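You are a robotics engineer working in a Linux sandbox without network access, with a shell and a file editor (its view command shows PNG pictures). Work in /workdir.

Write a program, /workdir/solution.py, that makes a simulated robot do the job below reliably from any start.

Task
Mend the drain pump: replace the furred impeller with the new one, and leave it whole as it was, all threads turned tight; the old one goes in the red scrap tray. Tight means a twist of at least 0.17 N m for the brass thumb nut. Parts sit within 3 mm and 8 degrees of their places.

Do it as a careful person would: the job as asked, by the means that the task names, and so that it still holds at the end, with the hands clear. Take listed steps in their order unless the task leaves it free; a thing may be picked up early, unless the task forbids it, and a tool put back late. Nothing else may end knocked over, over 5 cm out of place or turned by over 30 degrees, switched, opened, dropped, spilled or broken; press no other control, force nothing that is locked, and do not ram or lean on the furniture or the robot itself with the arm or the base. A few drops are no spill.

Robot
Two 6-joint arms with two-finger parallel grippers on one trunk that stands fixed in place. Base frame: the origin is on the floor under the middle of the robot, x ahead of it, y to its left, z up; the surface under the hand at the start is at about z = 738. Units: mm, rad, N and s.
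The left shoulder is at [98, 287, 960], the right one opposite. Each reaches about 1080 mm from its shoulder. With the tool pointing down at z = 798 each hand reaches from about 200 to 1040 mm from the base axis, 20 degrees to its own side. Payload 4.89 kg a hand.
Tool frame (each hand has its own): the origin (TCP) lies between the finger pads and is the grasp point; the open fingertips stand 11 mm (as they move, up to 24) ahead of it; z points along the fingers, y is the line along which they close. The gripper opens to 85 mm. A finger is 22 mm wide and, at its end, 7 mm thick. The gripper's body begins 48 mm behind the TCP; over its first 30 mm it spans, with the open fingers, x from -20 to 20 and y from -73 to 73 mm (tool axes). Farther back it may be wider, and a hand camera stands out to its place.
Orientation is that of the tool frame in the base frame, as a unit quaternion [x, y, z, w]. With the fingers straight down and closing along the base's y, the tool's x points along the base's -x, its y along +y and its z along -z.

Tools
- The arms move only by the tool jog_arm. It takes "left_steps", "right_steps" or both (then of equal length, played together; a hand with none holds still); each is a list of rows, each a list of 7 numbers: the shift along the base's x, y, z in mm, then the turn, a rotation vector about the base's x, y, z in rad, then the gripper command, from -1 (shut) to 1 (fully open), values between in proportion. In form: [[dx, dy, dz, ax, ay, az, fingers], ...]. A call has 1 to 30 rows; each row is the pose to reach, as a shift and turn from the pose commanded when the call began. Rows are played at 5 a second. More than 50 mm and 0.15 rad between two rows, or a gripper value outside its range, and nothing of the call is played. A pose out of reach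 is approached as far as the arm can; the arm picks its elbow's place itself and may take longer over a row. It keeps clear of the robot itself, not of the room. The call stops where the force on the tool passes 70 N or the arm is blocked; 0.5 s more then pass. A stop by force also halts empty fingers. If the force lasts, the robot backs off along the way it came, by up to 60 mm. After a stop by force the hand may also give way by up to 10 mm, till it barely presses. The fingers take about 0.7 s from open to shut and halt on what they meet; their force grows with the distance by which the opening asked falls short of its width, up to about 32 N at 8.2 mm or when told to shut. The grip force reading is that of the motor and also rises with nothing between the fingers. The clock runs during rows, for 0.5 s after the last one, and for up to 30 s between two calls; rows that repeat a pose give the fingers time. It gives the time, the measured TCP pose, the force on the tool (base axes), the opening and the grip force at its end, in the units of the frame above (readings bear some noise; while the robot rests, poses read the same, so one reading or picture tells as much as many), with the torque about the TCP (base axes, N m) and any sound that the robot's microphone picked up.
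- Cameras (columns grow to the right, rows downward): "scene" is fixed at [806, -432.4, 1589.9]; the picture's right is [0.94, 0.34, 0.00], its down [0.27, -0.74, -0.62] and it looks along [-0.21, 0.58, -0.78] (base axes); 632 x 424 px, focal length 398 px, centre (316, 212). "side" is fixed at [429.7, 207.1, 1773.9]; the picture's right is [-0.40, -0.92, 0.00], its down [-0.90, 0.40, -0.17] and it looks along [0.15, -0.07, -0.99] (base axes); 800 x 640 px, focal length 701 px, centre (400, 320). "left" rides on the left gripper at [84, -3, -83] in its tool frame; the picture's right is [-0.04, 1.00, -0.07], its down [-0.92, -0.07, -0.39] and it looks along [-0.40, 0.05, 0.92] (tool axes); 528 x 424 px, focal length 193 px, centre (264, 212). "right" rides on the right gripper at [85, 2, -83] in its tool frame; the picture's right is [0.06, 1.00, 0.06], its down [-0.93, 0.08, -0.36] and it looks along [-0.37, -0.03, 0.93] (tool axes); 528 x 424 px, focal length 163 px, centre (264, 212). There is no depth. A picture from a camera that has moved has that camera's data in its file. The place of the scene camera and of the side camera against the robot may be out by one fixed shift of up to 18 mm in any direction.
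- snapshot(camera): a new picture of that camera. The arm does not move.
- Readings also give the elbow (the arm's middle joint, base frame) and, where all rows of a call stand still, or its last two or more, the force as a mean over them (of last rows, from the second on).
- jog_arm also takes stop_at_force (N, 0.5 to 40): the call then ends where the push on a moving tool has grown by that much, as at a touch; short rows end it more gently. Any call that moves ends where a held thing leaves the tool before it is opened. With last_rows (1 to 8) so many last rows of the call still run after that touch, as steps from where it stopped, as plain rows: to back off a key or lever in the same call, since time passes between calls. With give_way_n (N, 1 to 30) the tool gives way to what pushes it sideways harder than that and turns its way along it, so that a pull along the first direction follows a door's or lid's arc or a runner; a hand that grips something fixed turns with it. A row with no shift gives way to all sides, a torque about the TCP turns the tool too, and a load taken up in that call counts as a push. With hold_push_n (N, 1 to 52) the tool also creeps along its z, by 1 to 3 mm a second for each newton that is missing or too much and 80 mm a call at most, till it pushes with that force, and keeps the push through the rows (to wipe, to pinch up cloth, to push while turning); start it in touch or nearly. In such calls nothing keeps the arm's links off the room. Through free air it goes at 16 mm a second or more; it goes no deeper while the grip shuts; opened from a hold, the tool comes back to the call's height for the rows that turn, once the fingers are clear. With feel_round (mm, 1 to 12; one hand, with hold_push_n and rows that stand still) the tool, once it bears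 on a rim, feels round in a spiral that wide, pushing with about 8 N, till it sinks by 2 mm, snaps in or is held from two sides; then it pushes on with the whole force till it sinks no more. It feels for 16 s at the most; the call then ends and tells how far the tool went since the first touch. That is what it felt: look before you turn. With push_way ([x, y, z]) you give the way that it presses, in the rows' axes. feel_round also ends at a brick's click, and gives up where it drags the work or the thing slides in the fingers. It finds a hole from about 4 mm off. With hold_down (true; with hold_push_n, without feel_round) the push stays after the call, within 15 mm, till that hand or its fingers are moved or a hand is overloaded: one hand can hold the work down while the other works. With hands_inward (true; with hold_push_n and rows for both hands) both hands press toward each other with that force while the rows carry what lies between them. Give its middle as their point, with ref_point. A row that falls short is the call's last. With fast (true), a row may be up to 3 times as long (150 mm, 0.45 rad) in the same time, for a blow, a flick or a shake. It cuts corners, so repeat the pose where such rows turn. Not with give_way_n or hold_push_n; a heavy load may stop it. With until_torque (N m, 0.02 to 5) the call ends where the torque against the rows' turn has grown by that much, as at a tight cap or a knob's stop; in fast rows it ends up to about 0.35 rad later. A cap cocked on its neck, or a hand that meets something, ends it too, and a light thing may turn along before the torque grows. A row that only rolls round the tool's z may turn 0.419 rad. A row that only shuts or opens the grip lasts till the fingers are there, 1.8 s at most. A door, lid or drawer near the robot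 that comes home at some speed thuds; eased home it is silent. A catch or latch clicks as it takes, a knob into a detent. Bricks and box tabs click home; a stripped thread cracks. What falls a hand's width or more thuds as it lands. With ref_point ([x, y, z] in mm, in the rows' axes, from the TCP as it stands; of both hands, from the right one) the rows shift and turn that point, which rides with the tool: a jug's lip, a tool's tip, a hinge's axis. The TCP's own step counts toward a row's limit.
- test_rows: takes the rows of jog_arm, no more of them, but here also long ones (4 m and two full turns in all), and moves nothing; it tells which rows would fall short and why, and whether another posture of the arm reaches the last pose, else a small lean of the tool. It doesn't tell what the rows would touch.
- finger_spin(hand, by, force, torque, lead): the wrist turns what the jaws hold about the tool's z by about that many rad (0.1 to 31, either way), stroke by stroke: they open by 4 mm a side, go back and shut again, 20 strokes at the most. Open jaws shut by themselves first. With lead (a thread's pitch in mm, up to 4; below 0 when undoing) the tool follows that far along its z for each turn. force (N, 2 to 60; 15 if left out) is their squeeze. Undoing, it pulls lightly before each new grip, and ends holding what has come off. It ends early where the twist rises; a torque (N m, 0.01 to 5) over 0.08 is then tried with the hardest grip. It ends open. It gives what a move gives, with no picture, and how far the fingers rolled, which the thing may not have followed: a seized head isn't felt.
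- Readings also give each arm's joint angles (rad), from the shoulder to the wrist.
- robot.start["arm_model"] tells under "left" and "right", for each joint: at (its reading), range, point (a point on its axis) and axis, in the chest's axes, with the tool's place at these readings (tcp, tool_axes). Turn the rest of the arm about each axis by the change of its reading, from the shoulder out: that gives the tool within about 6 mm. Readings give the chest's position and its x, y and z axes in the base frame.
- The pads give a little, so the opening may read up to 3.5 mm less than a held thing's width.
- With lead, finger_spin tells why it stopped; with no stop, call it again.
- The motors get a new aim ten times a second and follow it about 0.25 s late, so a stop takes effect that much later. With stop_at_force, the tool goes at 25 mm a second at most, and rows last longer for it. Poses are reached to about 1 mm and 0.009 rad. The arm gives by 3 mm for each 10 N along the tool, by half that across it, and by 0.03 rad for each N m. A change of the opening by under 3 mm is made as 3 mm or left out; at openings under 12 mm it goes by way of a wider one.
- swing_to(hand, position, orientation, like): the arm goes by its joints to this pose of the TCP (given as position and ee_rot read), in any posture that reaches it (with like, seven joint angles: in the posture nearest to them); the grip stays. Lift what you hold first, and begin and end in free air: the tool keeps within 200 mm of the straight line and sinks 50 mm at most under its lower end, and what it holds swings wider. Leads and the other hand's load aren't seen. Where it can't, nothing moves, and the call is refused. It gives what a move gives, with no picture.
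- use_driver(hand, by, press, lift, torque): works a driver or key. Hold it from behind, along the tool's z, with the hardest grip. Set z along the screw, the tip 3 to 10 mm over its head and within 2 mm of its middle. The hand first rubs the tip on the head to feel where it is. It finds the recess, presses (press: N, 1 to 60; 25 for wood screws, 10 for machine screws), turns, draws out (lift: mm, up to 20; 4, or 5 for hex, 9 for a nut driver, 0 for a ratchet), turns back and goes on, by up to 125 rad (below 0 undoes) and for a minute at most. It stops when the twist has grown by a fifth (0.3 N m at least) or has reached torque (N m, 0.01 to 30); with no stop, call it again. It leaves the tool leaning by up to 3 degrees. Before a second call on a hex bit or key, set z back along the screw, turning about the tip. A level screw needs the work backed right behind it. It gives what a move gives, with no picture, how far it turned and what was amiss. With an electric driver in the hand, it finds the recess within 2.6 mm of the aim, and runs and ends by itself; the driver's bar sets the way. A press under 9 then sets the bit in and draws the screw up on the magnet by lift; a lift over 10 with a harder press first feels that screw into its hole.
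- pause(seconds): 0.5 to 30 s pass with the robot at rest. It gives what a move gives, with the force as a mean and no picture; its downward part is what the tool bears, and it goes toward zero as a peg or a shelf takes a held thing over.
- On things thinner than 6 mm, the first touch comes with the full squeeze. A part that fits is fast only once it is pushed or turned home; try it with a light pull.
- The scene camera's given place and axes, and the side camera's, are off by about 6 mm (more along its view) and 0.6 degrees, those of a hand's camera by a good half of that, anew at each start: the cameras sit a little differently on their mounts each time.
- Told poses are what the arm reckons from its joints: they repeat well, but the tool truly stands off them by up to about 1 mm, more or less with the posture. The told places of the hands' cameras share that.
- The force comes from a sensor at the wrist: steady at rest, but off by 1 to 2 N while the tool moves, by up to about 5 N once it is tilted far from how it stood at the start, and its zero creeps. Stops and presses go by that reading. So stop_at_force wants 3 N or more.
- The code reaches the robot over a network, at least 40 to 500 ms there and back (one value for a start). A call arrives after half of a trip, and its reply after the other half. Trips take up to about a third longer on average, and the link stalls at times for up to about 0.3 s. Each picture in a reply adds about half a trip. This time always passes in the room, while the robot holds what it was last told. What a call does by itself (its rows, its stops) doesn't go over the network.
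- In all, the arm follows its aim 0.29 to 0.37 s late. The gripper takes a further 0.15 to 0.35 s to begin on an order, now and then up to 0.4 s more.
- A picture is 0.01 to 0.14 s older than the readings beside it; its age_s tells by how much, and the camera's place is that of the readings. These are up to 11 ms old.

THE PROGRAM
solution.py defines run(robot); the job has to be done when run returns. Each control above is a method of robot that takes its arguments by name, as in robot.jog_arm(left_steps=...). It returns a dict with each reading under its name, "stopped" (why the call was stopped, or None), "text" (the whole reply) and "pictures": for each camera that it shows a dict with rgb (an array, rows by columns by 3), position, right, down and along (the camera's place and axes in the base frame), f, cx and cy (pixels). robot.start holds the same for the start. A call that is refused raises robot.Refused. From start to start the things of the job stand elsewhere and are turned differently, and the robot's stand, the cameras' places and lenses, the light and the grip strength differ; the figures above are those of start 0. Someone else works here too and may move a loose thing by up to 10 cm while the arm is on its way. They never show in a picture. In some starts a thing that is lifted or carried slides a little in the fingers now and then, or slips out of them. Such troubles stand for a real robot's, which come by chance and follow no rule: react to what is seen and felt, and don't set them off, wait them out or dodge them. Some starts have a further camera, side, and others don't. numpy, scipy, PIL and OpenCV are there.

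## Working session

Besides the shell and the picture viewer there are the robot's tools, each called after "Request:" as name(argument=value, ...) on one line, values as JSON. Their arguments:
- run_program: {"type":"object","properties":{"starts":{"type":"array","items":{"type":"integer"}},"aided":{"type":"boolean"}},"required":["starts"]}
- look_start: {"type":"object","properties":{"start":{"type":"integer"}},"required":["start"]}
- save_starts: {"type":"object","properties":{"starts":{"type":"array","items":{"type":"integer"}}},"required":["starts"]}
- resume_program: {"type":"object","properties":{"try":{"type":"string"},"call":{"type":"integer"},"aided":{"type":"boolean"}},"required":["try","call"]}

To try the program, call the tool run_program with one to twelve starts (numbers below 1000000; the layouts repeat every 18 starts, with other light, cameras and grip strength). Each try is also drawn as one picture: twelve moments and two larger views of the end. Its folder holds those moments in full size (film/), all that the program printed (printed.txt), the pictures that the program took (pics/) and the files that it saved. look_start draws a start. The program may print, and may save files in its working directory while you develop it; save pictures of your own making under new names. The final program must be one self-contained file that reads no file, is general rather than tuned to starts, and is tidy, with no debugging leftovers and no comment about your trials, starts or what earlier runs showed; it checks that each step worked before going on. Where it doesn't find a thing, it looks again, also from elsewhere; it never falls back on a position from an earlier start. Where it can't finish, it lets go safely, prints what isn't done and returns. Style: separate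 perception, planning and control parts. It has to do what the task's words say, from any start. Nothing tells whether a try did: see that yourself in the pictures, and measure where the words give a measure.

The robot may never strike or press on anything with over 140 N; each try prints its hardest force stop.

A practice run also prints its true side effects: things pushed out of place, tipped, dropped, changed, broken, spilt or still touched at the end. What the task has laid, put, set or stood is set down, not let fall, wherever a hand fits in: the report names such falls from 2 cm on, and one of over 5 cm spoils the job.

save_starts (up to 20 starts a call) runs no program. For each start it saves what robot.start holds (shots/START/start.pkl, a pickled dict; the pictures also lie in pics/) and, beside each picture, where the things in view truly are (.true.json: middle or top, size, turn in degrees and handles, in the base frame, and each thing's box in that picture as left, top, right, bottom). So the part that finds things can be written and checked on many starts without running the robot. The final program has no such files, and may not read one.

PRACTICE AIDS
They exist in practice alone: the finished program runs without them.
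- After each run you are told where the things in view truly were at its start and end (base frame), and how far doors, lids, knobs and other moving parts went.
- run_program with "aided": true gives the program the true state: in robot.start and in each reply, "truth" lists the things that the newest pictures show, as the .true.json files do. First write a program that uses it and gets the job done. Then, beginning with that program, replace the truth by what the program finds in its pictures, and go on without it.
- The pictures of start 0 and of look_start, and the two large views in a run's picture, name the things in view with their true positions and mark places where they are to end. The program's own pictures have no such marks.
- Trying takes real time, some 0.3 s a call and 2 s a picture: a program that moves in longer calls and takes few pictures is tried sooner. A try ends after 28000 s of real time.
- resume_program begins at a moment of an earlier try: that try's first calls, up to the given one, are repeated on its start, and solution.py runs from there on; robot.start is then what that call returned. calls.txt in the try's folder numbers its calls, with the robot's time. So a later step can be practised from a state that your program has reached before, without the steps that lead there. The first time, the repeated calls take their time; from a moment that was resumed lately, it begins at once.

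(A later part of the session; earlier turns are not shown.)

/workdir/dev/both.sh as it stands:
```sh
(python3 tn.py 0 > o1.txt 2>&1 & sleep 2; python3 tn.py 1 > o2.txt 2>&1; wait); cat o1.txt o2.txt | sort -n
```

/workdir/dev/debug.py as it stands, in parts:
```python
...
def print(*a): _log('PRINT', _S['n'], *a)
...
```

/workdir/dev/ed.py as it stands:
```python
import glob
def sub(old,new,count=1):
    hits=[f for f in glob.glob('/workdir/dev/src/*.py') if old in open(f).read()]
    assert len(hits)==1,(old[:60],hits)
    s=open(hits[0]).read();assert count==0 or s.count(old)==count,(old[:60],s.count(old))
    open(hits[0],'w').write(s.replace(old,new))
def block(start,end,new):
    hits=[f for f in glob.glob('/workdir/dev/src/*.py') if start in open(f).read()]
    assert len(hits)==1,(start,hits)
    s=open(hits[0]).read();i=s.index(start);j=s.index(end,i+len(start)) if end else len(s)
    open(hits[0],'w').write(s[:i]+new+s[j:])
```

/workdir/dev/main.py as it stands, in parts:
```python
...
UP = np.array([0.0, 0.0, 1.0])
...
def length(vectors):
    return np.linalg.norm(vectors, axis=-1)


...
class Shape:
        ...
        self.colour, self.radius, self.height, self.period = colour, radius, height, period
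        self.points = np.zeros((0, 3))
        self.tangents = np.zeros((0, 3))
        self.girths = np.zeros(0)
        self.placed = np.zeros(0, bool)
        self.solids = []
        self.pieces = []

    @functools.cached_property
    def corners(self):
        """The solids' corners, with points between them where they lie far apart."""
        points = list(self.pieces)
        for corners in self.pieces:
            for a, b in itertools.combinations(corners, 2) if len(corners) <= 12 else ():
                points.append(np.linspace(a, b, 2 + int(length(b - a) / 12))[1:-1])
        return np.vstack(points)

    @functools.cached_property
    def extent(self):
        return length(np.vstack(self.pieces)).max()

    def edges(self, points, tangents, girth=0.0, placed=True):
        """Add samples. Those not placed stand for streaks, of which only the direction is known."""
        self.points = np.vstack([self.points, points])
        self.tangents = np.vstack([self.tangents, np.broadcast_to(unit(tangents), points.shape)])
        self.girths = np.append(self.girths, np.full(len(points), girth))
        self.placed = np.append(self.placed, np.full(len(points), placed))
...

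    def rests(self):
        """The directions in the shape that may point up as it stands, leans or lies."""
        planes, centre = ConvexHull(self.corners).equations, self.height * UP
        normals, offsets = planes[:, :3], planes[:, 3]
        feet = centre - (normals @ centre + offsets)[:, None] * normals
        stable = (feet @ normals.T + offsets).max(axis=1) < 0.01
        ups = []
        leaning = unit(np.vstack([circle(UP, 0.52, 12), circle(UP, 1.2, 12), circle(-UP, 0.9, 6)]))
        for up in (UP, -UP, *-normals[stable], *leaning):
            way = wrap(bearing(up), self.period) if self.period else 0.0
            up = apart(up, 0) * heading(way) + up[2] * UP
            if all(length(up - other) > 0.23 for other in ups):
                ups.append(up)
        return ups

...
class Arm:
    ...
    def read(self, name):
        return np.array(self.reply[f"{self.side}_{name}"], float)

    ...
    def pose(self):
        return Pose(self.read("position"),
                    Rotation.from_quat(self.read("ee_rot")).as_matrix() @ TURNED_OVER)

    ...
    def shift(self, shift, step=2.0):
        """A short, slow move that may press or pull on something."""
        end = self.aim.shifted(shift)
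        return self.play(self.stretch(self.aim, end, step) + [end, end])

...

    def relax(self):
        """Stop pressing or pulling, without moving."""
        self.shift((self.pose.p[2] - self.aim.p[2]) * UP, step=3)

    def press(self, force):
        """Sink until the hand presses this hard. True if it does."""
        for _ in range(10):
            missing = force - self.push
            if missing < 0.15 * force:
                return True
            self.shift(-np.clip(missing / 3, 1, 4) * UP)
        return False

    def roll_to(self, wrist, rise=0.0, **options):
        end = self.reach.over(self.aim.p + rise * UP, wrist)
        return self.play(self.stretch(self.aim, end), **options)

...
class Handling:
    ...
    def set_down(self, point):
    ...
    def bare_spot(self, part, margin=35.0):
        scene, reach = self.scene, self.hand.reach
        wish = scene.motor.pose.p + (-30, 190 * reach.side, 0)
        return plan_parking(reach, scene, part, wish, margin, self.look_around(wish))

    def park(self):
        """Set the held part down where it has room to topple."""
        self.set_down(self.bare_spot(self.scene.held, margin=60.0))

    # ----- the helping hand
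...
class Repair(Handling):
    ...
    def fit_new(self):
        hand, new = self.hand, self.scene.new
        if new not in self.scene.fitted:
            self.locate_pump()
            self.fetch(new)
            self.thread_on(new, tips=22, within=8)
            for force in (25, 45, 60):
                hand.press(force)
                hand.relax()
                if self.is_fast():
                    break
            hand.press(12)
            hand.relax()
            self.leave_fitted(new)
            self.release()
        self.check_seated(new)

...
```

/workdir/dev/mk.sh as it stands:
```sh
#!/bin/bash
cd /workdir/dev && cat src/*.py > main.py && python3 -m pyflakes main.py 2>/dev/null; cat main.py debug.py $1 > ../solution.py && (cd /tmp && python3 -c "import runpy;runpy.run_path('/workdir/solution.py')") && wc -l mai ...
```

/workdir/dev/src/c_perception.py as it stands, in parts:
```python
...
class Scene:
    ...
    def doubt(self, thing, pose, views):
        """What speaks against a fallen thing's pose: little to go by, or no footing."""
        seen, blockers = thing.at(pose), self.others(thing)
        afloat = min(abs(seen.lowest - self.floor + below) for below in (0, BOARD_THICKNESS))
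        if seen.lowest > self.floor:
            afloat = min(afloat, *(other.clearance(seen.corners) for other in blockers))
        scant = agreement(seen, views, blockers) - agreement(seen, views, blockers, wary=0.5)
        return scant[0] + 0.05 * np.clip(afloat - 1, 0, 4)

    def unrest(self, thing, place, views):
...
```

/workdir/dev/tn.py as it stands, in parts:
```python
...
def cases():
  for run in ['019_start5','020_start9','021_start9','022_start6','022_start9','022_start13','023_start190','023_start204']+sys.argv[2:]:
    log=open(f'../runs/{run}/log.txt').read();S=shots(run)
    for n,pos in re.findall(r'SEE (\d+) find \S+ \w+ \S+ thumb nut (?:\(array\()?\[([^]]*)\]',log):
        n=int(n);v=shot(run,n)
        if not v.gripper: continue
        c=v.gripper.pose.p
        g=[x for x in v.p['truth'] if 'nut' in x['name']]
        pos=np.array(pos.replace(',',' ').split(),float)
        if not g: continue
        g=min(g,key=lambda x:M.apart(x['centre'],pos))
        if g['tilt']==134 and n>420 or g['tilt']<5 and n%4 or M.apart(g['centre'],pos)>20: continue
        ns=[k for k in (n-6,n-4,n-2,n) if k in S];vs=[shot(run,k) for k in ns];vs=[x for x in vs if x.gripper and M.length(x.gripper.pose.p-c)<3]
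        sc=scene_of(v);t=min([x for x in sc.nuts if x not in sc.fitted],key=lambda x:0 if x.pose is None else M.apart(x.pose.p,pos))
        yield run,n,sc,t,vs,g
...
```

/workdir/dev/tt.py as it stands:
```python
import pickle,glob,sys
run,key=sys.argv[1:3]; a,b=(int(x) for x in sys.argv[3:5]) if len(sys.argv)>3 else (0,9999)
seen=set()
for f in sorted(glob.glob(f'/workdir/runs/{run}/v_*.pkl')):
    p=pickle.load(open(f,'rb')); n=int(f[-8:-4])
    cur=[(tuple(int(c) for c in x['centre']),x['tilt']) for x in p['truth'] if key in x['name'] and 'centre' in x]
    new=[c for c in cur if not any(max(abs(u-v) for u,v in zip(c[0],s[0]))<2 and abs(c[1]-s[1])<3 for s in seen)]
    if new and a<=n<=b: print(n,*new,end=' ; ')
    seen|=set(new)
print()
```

```bash
cd /workdir/dev; cat > e1.py <<'E'
from ed import *
block("    def rests(self):","        ups = []",'''    @functools.cached_property
    def stances(self):
        """The directions in the shape that can point up while it rests on a flat top."""
        planes, centre = ConvexHull(self.corners).equations, self.height * UP
        normals, offsets = planes[:, :3], planes[:, 3]
        feet = centre - (normals @ centre + offsets)[:, None] * normals
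        return -normals[(feet @ normals.T + offsets).max(axis=1) < 0.01]

    def rests(self):
        """The distinct directions in the shape that may point up as it stands, leans or lies."""
''')
sub("*-normals[stable], *leaning","*self.stances, *leaning")
sub('''        return scant[0] + 0.05 * np.clip(afloat - 1, 0, 4)
''','''        propped = length(thing.shape.stances - UP @ pose.R).min() > 0.22
        return scant[0] + 0.05 * np.clip(afloat - 1, 0, 4) + 0.06 * propped
''')
sub('''        """Set the held part down where it has room to topple."""
        self.set_down(self.bare_spot(self.scene.held, margin=60.0))
''','''        """Set the held part down where it has room to topple, as it may."""
        part = self.scene.held
        self.set_down(self.bare_spot(part, margin=60.0))
        self.scene.fallen.add(part)
''')
E
python3 e1.py; sed -i "s/        sc=scene_of(v);t=min/        if len(vs)<4 and g['tilt']>5: continue\n        sc=scene_of(v);t=min/" tn.py; bash both.sh | paste - - - - -; for k in "thumb nut" housing "new impeller" "furred impeller"; do echo "$k: held" $(grep -h "see_held.*believed $k" ../runs/02[23]*/log.txt | grep -o "seen [0-9.N]*" | cut -d' ' -f2 | sort -n | head -12) " confirm" $(grep -h "confirm.*True .... $k" ../runs/02[23]*/log.txt | awk '{print $6}' | sort -n | head -10) " find" $(grep -h "find.*True .... $k" ../runs/023*/log.txt | awk '{print $6}' | sort -n | head -10); done; python3 tt.py 2>&1 | head -0; for r in $(ls -d ../runs/02[23]*); do echo -n "${r##*start}: "; awk '/STEP/{if(n)printf "%d ",n; n=0; f=($0~/fit_new|fit_housing|start_nut/)} f&&/stop_at_force=4 /{n++} END{print ""}' $r/log.txt; done | paste - - - -
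```

```text
  0 v2 0:416 0.83 0.57@42 	  0 v2 0:448 0.82 0.51@176 	  0 v2 2:224 0.86 0.82@16 	  0 v2 2:380 0.86 0.51@46 	  0 v2 2:436 0.81 0.52@175 
  0 v2 2:584 0.78 0.57@49 	  0 v2 2:588 0.81 0.53@54 	  0 v2 3:216 0.80 0.48@42 	  0 v2 3:776 0.82 0.64@175 	  0 v4 0:424 0.81 0.41@49 
  0 v4 0:456 0.81 0.39@48 	 90 v4 0:370 0.53 0.48@0 	 90 v4 0:392 0.58 0.49@0 	 90 v4 0:521 0.60 0.41@0 	 90 v4 0:540 0.61 0.40@0 
 90 v4 0:561 0.59 0.41@0 	 90 v4 1:1335 0.59 0.41@0 	 90 v4 2:507 0.58 0.42@0 	 90 v4 3:169 0.53 0.49@25 	 90 v4 3:202 0.48 0.42@30 
 90 v4 3:447 0.59 0.48@0 	 90 v4 3:661 0.53 0.39@29 	 90 v4 3:699 0.53 0.36@46 	134 v4 1:406 0.23 0.23@176 	134 v4 1:419 0.23 0.22@178 
172 v4 1:1364 0.70 0.64@0 	180 v4 0:488 0.70 0.53@0 	180 v4 1:1302 0.69 0.53@0 		
thumb nut: held N 0.44 0.55 0.55 0.56 0.57 0.57 0.57 0.60 0.62 0.63 0.63  confirm 0.40 0.40 0.46 0.51 0.52 0.53 0.57 0.59 0.59 0.60  find 0.53 0.56 0.57 0.57 0.59 0.60 0.60 0.60 0.60 0.60
housing: held 0.45 0.69 0.71 0.72 0.72 0.73 0.73 0.73 0.74 0.74 0.75 0.76  confirm 0.65 0.67 0.69 0.69 0.71 0.71 0.71 0.72 0.72 0.72  find 0.73 0.74 0.76 0.77 0.77 0.77 0.77 0.77 0.78 0.78
new impeller: held 0.47 0.47 0.48 0.49 0.50 0.50 0.51 0.52 0.52 0.53 0.53 0.54  confirm 0.62 0.64 0.65 0.67 0.67 0.67 0.69 0.70 0.70 0.70  find 0.63 0.65 0.67 0.68 0.68 0.68 0.68 0.68 0.68 0.69
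furred impeller: held 0.46 0.52 0.53 0.55 0.56 0.57 0.59 0.61 0.61 0.61 0.62 0.62  confirm 0.58 0.60 0.62 0.62 0.62 0.63 0.63 0.63 0.63 0.64  find 0.59 0.63 0.65 0.65 0.66 0.66 0.66 0.66 0.68 0.68
11: 1 1 3 2 1 	12: 	13: 1 1 1 1 9 	14: 
16: 1 1 4 3 1 	17: 1 1 1 2 4 	3: 9 1 3 1 9 	4: 
5: 1 35 2 2 1 	6: 	7: 1 1 1 1 1 	9: 2 1 1 3 2 
16: 1 1 1 1 1 	180: 1 1 1 1 1 	181: 2 1 1 1 2 	182: 7 2 1 1 1 
188: 1 1 1 1 2 	190: 1 1 3 39 1 	195: 1 1 2 1 1 	202: 1 1 1 1 1 
204: 1 1 1 3 1 	210: 1 1 2 2 1 	212: 1 1 1 2 1 	229: 1 1 2 1 1 
```

```bash
cd /workdir/dev; for r in $(ls -d ../runs/02[23]*); do awk -v r=${r##*start} '/STEP/{f=($0~/fit_new/); g=0} f&&/stop_at_force=4 /{g=1; s=""; if($0~/snap/) s="SNAP "} g&&/ l /&&/-1\. *\]/{match($0,/F \[[^]]*\]/); split(substr($0,RSTART+3,RLENGTH-4),a," "); s=s sprintf("%.0f%s ",a[3],($0~/snap/?"*":""))} END{if(s)print r": "s}' $r/log.txt; done
```

```text
11: 1 9 17 23 3 1 4 13 21 30 37* 42 2 -4 5 12 3 
13: 1 9 16* 22 0 -6 4 8 12 0 
16: 0 8 15 20 22* 0 -5 3 8 12 0 
17: 2 9 17 23 1 0 5 13 20 28 34* 40 1 -5 3 11 1 
3: 1 9 18 22 0 0 5 14 20 29* 36 42 1 -4 5 9 12 1 -1 
5: 0 8 16 22 1 -0 3 12 20 28 33 42 2 -2 3 12 20 27 35 44 51 56* -1 -7 2 8 11 -1 
7: 2 9 16* 22 24 3 -5 4 11 13 3 
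9: 1 8 16 22 3 1 4 12 20 23* 33 40 1 -5 3 7 11 1 
16: 2 8 16 20* 23 0 -5 4 7 11 0 
180: 1 10 19 22* 3 -5 4 9 11 3 
181: -0 -0 8 15 24 0 -1 2 11 20 29 38 43 0 -1 5 14 23 29 39 46* 55 0 -6 1 10 12 -0 
182: SNAP -2* 6 14 21 23 -2 1 3 10* 17 25 32 40 0 -8 2 8 10 12 0 
188: 1 8 16 22 0 -1 3 11 19 25 32 40 2 -0 4 12 20 27 35 42 50 54* -0 -6 2 8 10 12 0 
190: 2 9 16* 22 1 -5 3 12 1 
195: 1 9 16* 23 0 -6 3 10 12 -0 
202: 1 8 15 19* 23 0 -5 2 10 12 0 
204: 2 9 16 20* 24 2 -4 3 9 12 -1 
210: 2 9 17 21 25 4 1 4 13 21 27* 35 41 1 -5 4 10 12 0 
212: 1 8 14* 20 24 3 -6 3 9 11 3 
229: 1 10 18 22 1 0 5 12 20 29 37 43 1 0 4 13 22 28 37 45 51* 57 -0 -4 3 12 1 
```

```bash
cd /workdir/dev; cat > e1.py <<'E'
from ed import *
sub('''            for force in (25, 45, 60):
''','''            for force in (58, 66):
''')
sub('''            hand.press(12)
''','''            hand.press(25)
''')
block("    def press(self, force):","    def roll_to(",'''    def press(self, force):
        """Sink until the hand presses about this hard, then stop pressing where it is."""
        for _ in range(12):
            missing = force - self.push
            if missing < 3 or self.shift(-min(missing / 3, 4) * UP):
                break
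        self.shift((self.pose.p[2] - self.aim.p[2]) * UP, step=3)

''')
block("    def relax(self):","    def press(self, force):","")
sub('''                hand.relax()
''','')
sub('''            hand.relax()
''','',2)
E
python3 e1.py; ./mk.sh; awk 'length>100{print FILENAME":"FNR": "$0}' src/*.py; python3 - <<'E'
import re
s=open('/workdir/dev/main.py').read()
for n in set(re.findall(r'^\s*def (\w+)',s,re.M))|set(re.findall(r'\b([A-Z][A-Z_]{2,})\b',s))|set(re.findall(r'self\.(\w+)',s)):
    if len(re.findall(r'\b'+n+r'\b',s))<2: print('unused',n)
E
grep -h "snap" ../runs/02[23]*/log.txt | grep -c stopped;  grep -h "heard: snap" ../runs/02[23]*/log.txt | grep stopped | cut -c1-260
```

```text
1981 main.py
src/a_geometry.py:112:         return length(self.p - other.p) < distance and length(turn_vector(self.R @ other.R.T)) < angle
src/b_models.py:220:     shape.solid([(r * np.cos(a), y, z + r * np.sin(a)) for a in angles(12) for y in (0, -OUTLET_END)])
src/b_models.py:265:     shape.solid(box((-TRAY_HALF, TRAY_HALF), (-TRAY_HALF, TRAY_HALF), (-BOARD_THICKNESS, TRAY_FLOOR)))
src/c_perception.py:81:         best = np.arange(len(pixels)), np.argmax(strength * np.exp(-(steps[2:-2] / reach) ** 2), axis=1)
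src/c_perception.py:149:                 matches.append((view, thing, seen, normals, found, weights * thing.shape.placed[seen]))
src/c_perception.py:178:         tint = cv2.GaussianBlur(sample(smooth, view.project(grid)) @ thing.shape.colour, (0, 0), 2.2)
src/c_perception.py:391:         for merit, pose in sorted(self.candidates(thing, views, centre, radius, ups), key=first)[::-1]:
src/c_perception.py:446:             guesses.append((merits.max() - 0.5 * abs(twist), turned.shifted(shifts[merits.argmax()])))
src/d_planning.py:129:                     options.append((wrist + 4 * slope + 2 * pose.R[2, 0] - min(room, 30) / 10, pose))
src/d_planning.py:144:             pose = pose.shifted((point[2] - min(part.at(pose @ in_hand).lowest, hand.at(pose).lowest)) * UP)
src/e_control.py:61:                 turned = min((short, short - 2 * np.pi * unit(short)), key=lambda v: length(v - turned))
src/f_job.py:105:         clear = apart(part.middle, scene.motor.pose.p) > 140 and not scene.unrest(part, part.middle, views)
src/f_job.py:191:         if not (hand.shut_on(self.hold.width) or self.hold.rough and hand.opening > self.hold.width / 2):
src/f_job.py:452:         grasp = hand.reach.over(grasp.p, np.clip(hand.reach.wrist(grasp), -WRIST_LIMIT, WRIST_LIMIT))
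unused MORPH_ELLIPSE
unused INTER_LINEAR
unused __matmul__
unused TCP
unused BORDER_REPLICATE
1
  374 t808 l 25 [  0.    0.  -28.8  -0.    0.   -0.   -1. ] stop_at_force=4 -> [704.8 -46.8 868.6] w0.07 F [ 0.3  0.  -1.8] T 0.02 o 12.8 g 44.7 H2 heard: snap stopped in row 24 (left hand): the force on the tool changed by as much as was asked; the commanded 
```

```bash
cd /workdir/dev && cat mk.sh && awk 'length>100{print FILENAME":"FNR": "$0}' src/*.py && wc -l src/*.py
```

```text
#!/bin/bash
cd /workdir/dev && cat src/*.py > main.py && python3 -m pyflakes main.py 2>/dev/null; cat main.py debug.py $1 > ../solution.py && (cd /tmp && python3 -c "import runpy;runpy.run_path('/workdir/solution.py')") && wc -l main.py
src/a_geometry.py:112:         return length(self.p - other.p) < distance and length(turn_vector(self.R @ other.R.T)) < angle
src/b_models.py:220:     shape.solid([(r * np.cos(a), y, z + r * np.sin(a)) for a in angles(12) for y in (0, -OUTLET_END)])
src/b_models.py:265:     shape.solid(box((-TRAY_HALF, TRAY_HALF), (-TRAY_HALF, TRAY_HALF), (-BOARD_THICKNESS, TRAY_FLOOR)))
src/c_perception.py:81:         best = np.arange(len(pixels)), np.argmax(strength * np.exp(-(steps[2:-2] / reach) ** 2), axis=1)
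src/c_perception.py:149:                 matches.append((view, thing, seen, normals, found, weights * thing.shape.placed[seen]))
src/c_perception.py:178:         tint = cv2.GaussianBlur(sample(smooth, view.project(grid)) @ thing.shape.colour, (0, 0), 2.2)
src/c_perception.py:391:         for merit, pose in sorted(self.candidates(thing, views, centre, radius, ups), key=first)[::-1]:
src/c_perception.py:446:             guesses.append((merits.max() - 0.5 * abs(twist), turned.shifted(shifts[merits.argmax()])))
src/d_planning.py:129:                     options.append((wrist + 4 * slope + 2 * pose.R[2, 0] - min(room, 30) / 10, pose))
src/d_planning.py:144:             pose = pose.shifted((point[2] - min(part.at(pose @ in_hand).lowest, hand.at(pose).lowest)) * UP)
src/e_control.py:61:                 turned = min((short, short - 2 * np.pi * unit(short)), key=lambda v: length(v - turned))
src/f_job.py:105:         clear = apart(part.middle, scene.motor.pose.p) > 140 and not scene.unrest(part, part.middle, views)
src/f_job.py:191:         if not (hand.shut_on(self.hold.width) or self.hold.rough and hand.opening > self.hold.width / 2):
src/f_job.py:452:         grasp = hand.reach.over(grasp.p, np.clip(hand.reach.wrist(grasp), -WRIST_LIMIT, WRIST_LIMIT))
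  126 src/a_geometry.py
  355 src/b_models.py
  453 src/c_perception.py
  198 src/d_planning.py
  155 src/e_control.py
  694 src/f_job.py
 1981 total
```

```bash
cd /workdir/dev && cat src/a_geometry.py src/b_models.py
```

```text
"""Mend the drain pump: swap its furred impeller for the new one and close it up again.

The file has five parts: geometry, models of the things, perception, planning and control.
The job's steps at the end tie them together. Units are mm, rad, N and N m.
"""
import functools
import itertools

import cv2
import numpy as np
from scipy.spatial import ConvexHull
from scipy.spatial.distance import cdist
from scipy.spatial.transform import Rotation


class Setback(Exception):
    """A step did not work out; it may be tried again."""


# ======================================================================================
# Geometry
# ======================================================================================

UP = np.array([0.0, 0.0, 1.0])
FLAT = np.array([1.0, 1.0, 0.0])


def first(pair):
    return pair[0]


def length(vectors):
    return np.linalg.norm(vectors, axis=-1)


def unit(vectors):
    return vectors / np.maximum(length(vectors), 1e-9)[..., None]


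def apart(a, b):
    """Distance as seen from above."""
    return length((np.asarray(a) - b) * FLAT)


def at_height(point, z):
    return np.array([point[0], point[1], z], float)


def heading(angle):
    return np.array([np.cos(angle), np.sin(angle), 0.0])


def bearing(vector):
    return np.arctan2(vector[1], vector[0])


def wrap(angle, period=2 * np.pi):
    return (angle + period / 2) % period - period / 2


def turn(vector):
    return Rotation.from_rotvec(vector).as_matrix()


def turn_vector(matrix):
    return Rotation.from_matrix(matrix).as_rotvec()


def lean_towards(axis):
    """The shortest turn, as a vector, that takes the vertical to this axis."""
    hinge = np.cross(UP, axis)
    angle = np.arctan2(length(hinge), axis[2])
    return angle * (unit(hinge) if length(hinge) > 1e-6 else heading(0.0))


def angles(count, period=2 * np.pi):
    return np.arange(count) * period / count


def circle(centre, radius, count):
    return np.asarray(centre, float) + radius * np.array([heading(a) for a in angles(count)])


def box(xs, ys, zs):
    return np.array(list(itertools.product(xs, ys, zs)), float)


class Pose:
    """A position p and a rotation matrix R."""

    def __init__(self, p, R=None):
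        self.p = np.array(p, float)
        self.R = np.eye(3) if R is None else np.array(R, float)

    @classmethod
    def facing(cls, p, yaw, lean=(0.0, 0.0, 0.0)):
        return cls(p, turn(lean) @ turn(yaw * UP))

    def __matmul__(self, other):
        return Pose(self.apply(other.p), self.R @ other.R)

    def apply(self, points):
        return np.asarray(points) @ self.R.T + self.p

    def inverse(self):
        return Pose(-self.R.T @ self.p, self.R.T)

    def shifted(self, shift):
        return Pose(self.p + shift, self.R)

    def is_near(self, other, distance, angle):
        return length(self.p - other.p) < distance and length(turn_vector(self.R @ other.R.T)) < angle

    @property
    def lean(self):
        return lean_towards(self.R[:, 2])

    @property
    def tilt(self):
        return length(self.lean)

    @property
    def yaw(self):
        return bearing(turn(-self.lean) @ self.R[:, 0])


# ======================================================================================
# Models: nominal sizes, each in its thing's own frame with the origin under its middle.
# The pump's parts share one size factor, which is measured.
# ======================================================================================

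TABLE_Z = 738.0
BOARD_THICKNESS = 11.0
ON_BENCH = -4.0

BASE_HALF_X = 79.0
BASE_HALF_Y = 65.0
BASE_TOP = 17.4
PLATE_TOP = 66.0
PLATE_CIRCLE = 40.7
PLATE_CORNER = 20.3
SEAL_INNER = 23.1
SEAL_OUTER = 25.9
STUD_CIRCLE = 46.3
STUD_ANGLES = np.radians([90, 210, 330])
STUD_TOP = 109.0
HOUSING_SEAT = 66.7
IMPELLER_SEAT = 69.0
NUT_SEAT = 96.4
NUT_UNDER_RIM = 4.1
PUMP_LEDGES = np.array([BASE_TOP, PLATE_TOP, NUT_SEAT + 5])

HOUSING_RADIUS = 26.5
HOUSING_BORE = 22.0
FLANGE_RADIUS = 28.5
HOUSING_SHOULDER = 28.2
HOUSING_TOP = 50.8
INLET_RADIUS = 15.0
INLET_BORE = 11.9
EAR_RADIUS = 8.5
EAR_TOP = 29.8
ARM_HALF = 6.6
OUTLET_RADIUS = 10.4
OUTLET_HEIGHT = 15.2
OUTLET_END = 55.0

NUT_WIDTH = 23.0
NUT_RADIUS = 10.9
COLLAR_RADIUS = 7.2
COLLAR_TOP = 4.6
NUT_TOP = 16.7
NUT_BORE = 2.3
THREAD_PITCH = 0.8

DISC_RADIUS = 19.6
DISC_TOP = 2.3
VANE_TOP = 12.5
VANE_HALF = 1.45
HUB_RADIUS = 6.4
HUB_FACE = 5.4
HUB_TOP = 23.4

TRAY_HALF = 54.5
TRAY_FLOOR = 4.0
TRAY_TOP = 24.0

GREY = (-1.0, 0.0, 1.0)
WHITE = (-0.5, 0.0, 1.0)
BRASS = (0.5, 0.5, -1.0)
RED = (1.0, -1.0, 0.0)
DARK = (-1.0, 0.0, 0.0)


class Shape:
    """Samples of a thing's edges, and convex solids that hide what lies behind them.

    From afar the thing is a spot of some colour, radius and height. It looks the same
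    again after a turn by its period (0 for a round thing).
    """

    def __init__(self, colour=None, radius=0.0, height=0.0, period=2 * np.pi):
        self.colour, self.radius, self.height, self.period = colour, radius, height, period
        self.points = np.zeros((0, 3))
        self.tangents = np.zeros((0, 3))
        self.girths = np.zeros(0)
        self.placed = np.zeros(0, bool)
        self.solids = []
        self.pieces = []

    def corners(self):
        """The solids' corners, with points between them where they lie far apart."""
        points = list(self.pieces)
        for corners in self.pieces:
            for a, b in itertools.combinations(corners, 2) if len(corners) <= 12 else ():
                points.append(np.linspace(a, b, 2 + int(length(b - a) / 12))[1:-1])
        return np.vstack(points)

    def extent(self):
        return length(np.vstack(self.pieces)).max()

    def edges(self, points, tangents, girth=0.0, placed=True):
        """Add samples. Those not placed stand for streaks, of which only the direction is known."""
        self.points = np.vstack([self.points, points])
        self.tangents = np.vstack([self.tangents, np.broadcast_to(unit(tangents), points.shape)])
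        self.girths = np.append(self.girths, np.full(len(points), girth))
        self.placed = np.append(self.placed, np.full(len(points), placed))

    def ring(self, centre, radius, spacing=2.5):
        points = circle(centre, radius, max(12, round(2 * np.pi * radius / spacing)))
        self.edges(points, np.cross(UP, points - centre))

    def line(self, start, end, spacing=2.5, girth=0.0):
        along = np.subtract(end, start).astype(float)
        count = max(1, round(length(along) / spacing))
        self.edges(start + np.outer((np.arange(count) + 0.5) / count, along), along, girth)

    def rod(self, start, end, radius, spacing=2.5):
        """The two outlines of a round bar; where they lie depends on the viewer."""
        self.line(start, end, spacing, radius)
        self.line(start, end, spacing, -radius)

    def solid(self, corners):
        self.solids.append(np.unique(ConvexHull(corners).equations.round(5), axis=0))
        self.pieces.append(np.asarray(corners, float))

    def drum(self, centre, radius, bottom, top):
        self.solid(np.vstack([circle(at_height(centre, z), radius, 16) for z in (bottom, top)]))

    def hides(self, points, eye):
        """Which of the points can't be seen from the eye, all in the shape's frame."""
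        hidden = np.zeros(len(points), bool)
        for planes in self.solids:
            room = -(points @ planes[:, :3].T + planes[:, 3] + 0.2)
            rate = (eye - points) @ planes[:, :3].T
            crossing = room / np.where(rate == 0, 1e-9, rate)
            enter = np.where(rate < 0, crossing, 0).max(axis=1)
            leave = np.where(rate >= 0, crossing, 1).min(axis=1)
            hidden |= enter < leave
        return hidden

    def clearance(self, points):
        """A lower bound on the distance between the points and the solids."""
        return min((points @ planes[:, :3].T + planes[:, 3]).max(axis=1).min()
                   for planes in self.solids)

    def stances(self):
        """The directions in the shape that can point up while it rests on a flat top."""
        planes, centre = ConvexHull(self.corners).equations, self.height * UP
        normals, offsets = planes[:, :3], planes[:, 3]
        feet = centre - (normals @ centre + offsets)[:, None] * normals
        return -normals[(feet @ normals.T + offsets).max(axis=1) < 0.01]

    def rests(self):
        """The distinct directions in the shape that may point up as it stands, leans or lies."""
        ups = []
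        leaning = unit(np.vstack([circle(UP, 0.52, 12), circle(UP, 1.2, 12), circle(-UP, 0.9, 6)]))
        for up in (UP, -UP, *self.stances, *leaning):
            way = wrap(bearing(up), self.period) if self.period else 0.0
            up = apart(up, 0) * heading(way) + up[2] * UP
            if all(length(up - other) > 0.23 for other in ups):
                ups.append(up)
        return ups

    def joined(self, *parts):
        """This shape with others, each given as (shape, place), fitted to it."""
        whole = Shape(self.colour, self.radius, self.height, self.period)
        for shape, place in ((self, np.zeros(3)),) + parts:
            whole.edges(shape.points + place, shape.tangents, shape.girths, shape.placed)
            whole.solids += [np.column_stack([s[:, :3], s[:, 3] - s[:, :3] @ place])
                             for s in shape.solids]
            whole.pieces += [corners + place for corners in shape.pieces]
        return whole


def stud_place(stud, z):
    return STUD_CIRCLE * heading(STUD_ANGLES[stud]) + z * UP


def motor_shape():
    shape = Shape(GREY, 45.0, PLATE_TOP + 12)
    x, y = BASE_HALF_X, BASE_HALF_Y
    corners = np.array([[x, y, BASE_TOP], [-x, y, BASE_TOP], [-x, -y, BASE_TOP], [x, -y, BASE_TOP]])
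    for i in range(4):
        shape.line(corners[i - 1], corners[i], 8.0)
    shape.solid(box((-x, x), (-y, y), (0, BASE_TOP)))
    shape.solid(box((-50, 50), (-30, 30), (BASE_TOP, 42)))
    shape.solid(box((-24, 24), (-48, 30), (BASE_TOP, 58)))
    lobes = [PLATE_CIRCLE * heading(angle) + PLATE_TOP * UP for angle in STUD_ANGLES]
    for stud, angle in enumerate(STUD_ANGLES):
        side = PLATE_CORNER * heading(angle - np.pi / 3)
        shape.line(lobes[stud - 1] + side, lobes[stud] + side, 3.0)
        spokes = np.array([heading(angle + a) for a in np.linspace(-0.95, 0.95, 14)])
        shape.edges(lobes[stud] + PLATE_CORNER * spokes, np.cross(UP, spokes))
        shape.drum(stud_place(stud, 0), 3.5, PLATE_TOP, STUD_TOP)
    shape.solid(np.vstack([circle(lobe - below * UP, PLATE_CORNER, 12)
                           for lobe in lobes for below in (0, 3)]))
    for radius in (SEAL_INNER, SEAL_OUTER):
        shape.ring(PLATE_TOP * UP, radius, 4.0)
    return shape


def housing_shape():
    shape = Shape(GREY, 28.0, HOUSING_SHOULDER)
    shape.ring(HOUSING_TOP * UP, INLET_BORE, 1.5)
    shape.ring(HOUSING_TOP * UP, INLET_RADIUS, 4.0)
    shape.ring(HOUSING_SHOULDER * UP, HOUSING_RADIUS, 4.0)
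    shape.ring(0 * UP, FLANGE_RADIUS, 4.0)
    shape.ring(0 * UP, HOUSING_BORE, 4.0)
    shape.drum(UP, INLET_RADIUS, HOUSING_SHOULDER, HOUSING_TOP)
    shape.drum(UP, HOUSING_RADIUS, 0, HOUSING_SHOULDER)
    for stud, angle in enumerate(STUD_ANGLES):
        ear, out = stud_place(stud, EAR_TOP), heading(angle)
        side = ARM_HALF * np.cross(UP, out)
        spokes = np.array([heading(angle + a) for a in np.linspace(-2.1, 2.1, 18)])
        shape.edges(ear + EAR_RADIUS * spokes, np.cross(UP, spokes))
        shape.drum(ear, EAR_RADIUS, EAR_TOP - 5, EAR_TOP)
        ends = [ear - back * out + way * side for way in (-1, 1) for back in (7, 20)]
        shape.line(*ends[:2])
        shape.line(*ends[2:])
        shape.solid(np.vstack([ends, ends - 5 * UP]))
    r, z = OUTLET_RADIUS, OUTLET_HEIGHT
    shape.rod((0, -HOUSING_RADIUS - 2, z), (0, 2 - OUTLET_END, z), r, 2.0)
    shape.solid([(r * np.cos(a), y, z + r * np.sin(a)) for a in angles(12) for y in (0, -OUTLET_END)])
    return shape


def nut_shape():
    shape = Shape(BRASS, NUT_RADIUS, (COLLAR_TOP + NUT_TOP) / 2, period=0.0)
    shape.ring(NUT_TOP * UP, NUT_RADIUS, 2.0)
    shape.ring(NUT_TOP * UP, NUT_BORE, 1.0)
    shape.ring(COLLAR_TOP * UP, NUT_RADIUS)
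    shape.ring(0 * UP, COLLAR_RADIUS, 3.0)
    shape.ring(0 * UP, NUT_BORE, 1.0)
    shape.rod(COLLAR_TOP * UP, NUT_TOP * UP, NUT_RADIUS, 3.0)
    shape.rod(0 * UP, COLLAR_TOP * UP, COLLAR_RADIUS)
    for z in (COLLAR_TOP + 4, NUT_TOP - 4):
        shape.edges(circle(z * UP, NUT_RADIUS, 24), UP, placed=False)
    shape.drum(UP, NUT_RADIUS, COLLAR_TOP, NUT_TOP)
    shape.drum(UP, COLLAR_RADIUS, 0, COLLAR_TOP)
    return shape


def impeller_shape(colour):
    shape = Shape(colour, DISC_RADIUS, VANE_TOP / 2, period=np.pi / 2)
    shape.ring(0 * UP, DISC_RADIUS, 4.0)
    shape.ring(DISC_TOP * UP, DISC_RADIUS, 2.0)
    shape.ring(HUB_TOP * UP, HUB_FACE, 2.0)
    shape.rod(VANE_TOP * UP, HUB_TOP * UP, HUB_RADIUS, 4.0)
    shape.drum(UP, DISC_RADIUS, 0, DISC_TOP)
    shape.drum(UP, HUB_RADIUS, DISC_TOP, HUB_TOP)
    for angle in angles(4):
        vane = box((HUB_RADIUS + 1, DISC_RADIUS - 1), (-VANE_HALF, VANE_HALF), (DISC_TOP, VANE_TOP))
        vane = vane @ turn(angle * UP).T
        shape.line(vane[1], vane[5])
        shape.line(vane[3], vane[7])
        shape.solid(vane)
    return shape


def tray_shape():
    shape = Shape(RED, TRAY_HALF, TRAY_TOP / 2, period=np.pi / 2)
    for angle in angles(4):
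        wall = box((TRAY_HALF - 3, TRAY_HALF), (8 - TRAY_HALF, TRAY_HALF - 8), (0, TRAY_TOP))
        wall = wall @ turn(angle * UP).T
        shape.line(wall[5], wall[7], 4.0)
        shape.line(wall[1], wall[3], 12.0)
        shape.solid(wall)
    shape.solid(box((-TRAY_HALF, TRAY_HALF), (-TRAY_HALF, TRAY_HALF), (-BOARD_THICKNESS, TRAY_FLOOR)))
    return shape


def fingertip_reach(opening):
    """How far the fingertips stand ahead of the TCP."""
    return np.interp(opening, (0, 26, 32, 40, 50, 70, 85), (24, 24, 23.3, 22.5, 20.9, 16.5, 11))


def gripper_shape(opening):
    """The fingers, their links and the palm, in the hand's frame.

    That is the tool frame turned over: z points from the fingertips to the wrist, and the
    camera sits on the side of -x.
    """
    shape, gap, tip = Shape(), opening / 2, -fingertip_reach(opening)
    for side in (-1, 1):
        pad = box((-11.5, 11.5), (gap, gap + 8), (tip, tip + 40))
        link = np.vstack([box((-9, 9), (gap + 6, gap + 15), (tip + 14,)),
                          box((-20, 20), (gap + 3, gap + 25), (tip + 45,)),
                          box((-20, 20), (8, 63 + gap / 4), (82,))])
        shape.solid(pad * (1, side, 1))
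        shape.solid(link * (1, side, 1))
    shape.solid(box((-22, 22), (-45, 45), (55, 130)))
    return shape


def hand_shape(opening):
    """The gripper with its camera, the box opposite and the wrist."""
    shape = gripper_shape(opening)
    shape.solid(box((-102, -20), (-18, 18), (76, 125)))
    shape.solid(box((20, 54), (-15, 15), (92, 126)))
    shape.drum(UP, 42, 90, 200)
    return shape


MOTOR = motor_shape()
HOUSING = housing_shape()
NUT = nut_shape()
NEW_IMPELLER = impeller_shape(WHITE)
OLD_IMPELLER = impeller_shape(DARK)
TRAY = tray_shape()


class Thing:
    """A thing of the job: its shape, its size factor and where it was last known to be."""

    def __init__(self, name, shape, pose=None, size=1.0):
        self.name, self.shape, self.pose, self.size = name, shape, pose, size

    def at(self, pose):
        return Thing(self.name, self.shape, pose, self.size)

    def point(self, local):
        return self.pose.apply(self.size * np.asarray(local))

    def local(self, points):
        return self.pose.inverse().apply(points) / self.size

    @property
    def middle(self):
        return self.point(self.shape.height * UP)

    @property
    def corners(self):
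        return self.point(self.shape.corners)

    @property
    def lowest(self):
        return self.corners[:, 2].min()

    def pieces(self):
        return [self.point(corners) for corners in self.shape.pieces]

    def outline(self, eye):
        """Edge points and their tangents in the base frame, for a viewer at eye."""
        points, tangents = self.point(self.shape.points), self.shape.tangents @ self.pose.R.T
        across = unit(np.cross(tangents, eye - points))
        return points + self.size * self.shape.girths[:, None] * across, tangents

    def hides(self, points, eye):
        points, eye = self.local(points), self.local(eye)
        hidden = length(np.cross(eye, unit(points - eye))) < self.shape.extent
        if hidden.any():
            hidden[hidden] = self.shape.hides(points[hidden], eye)
        return hidden

    def clearance(self, points):
        return self.size * self.shape.clearance(self.local(points))
```

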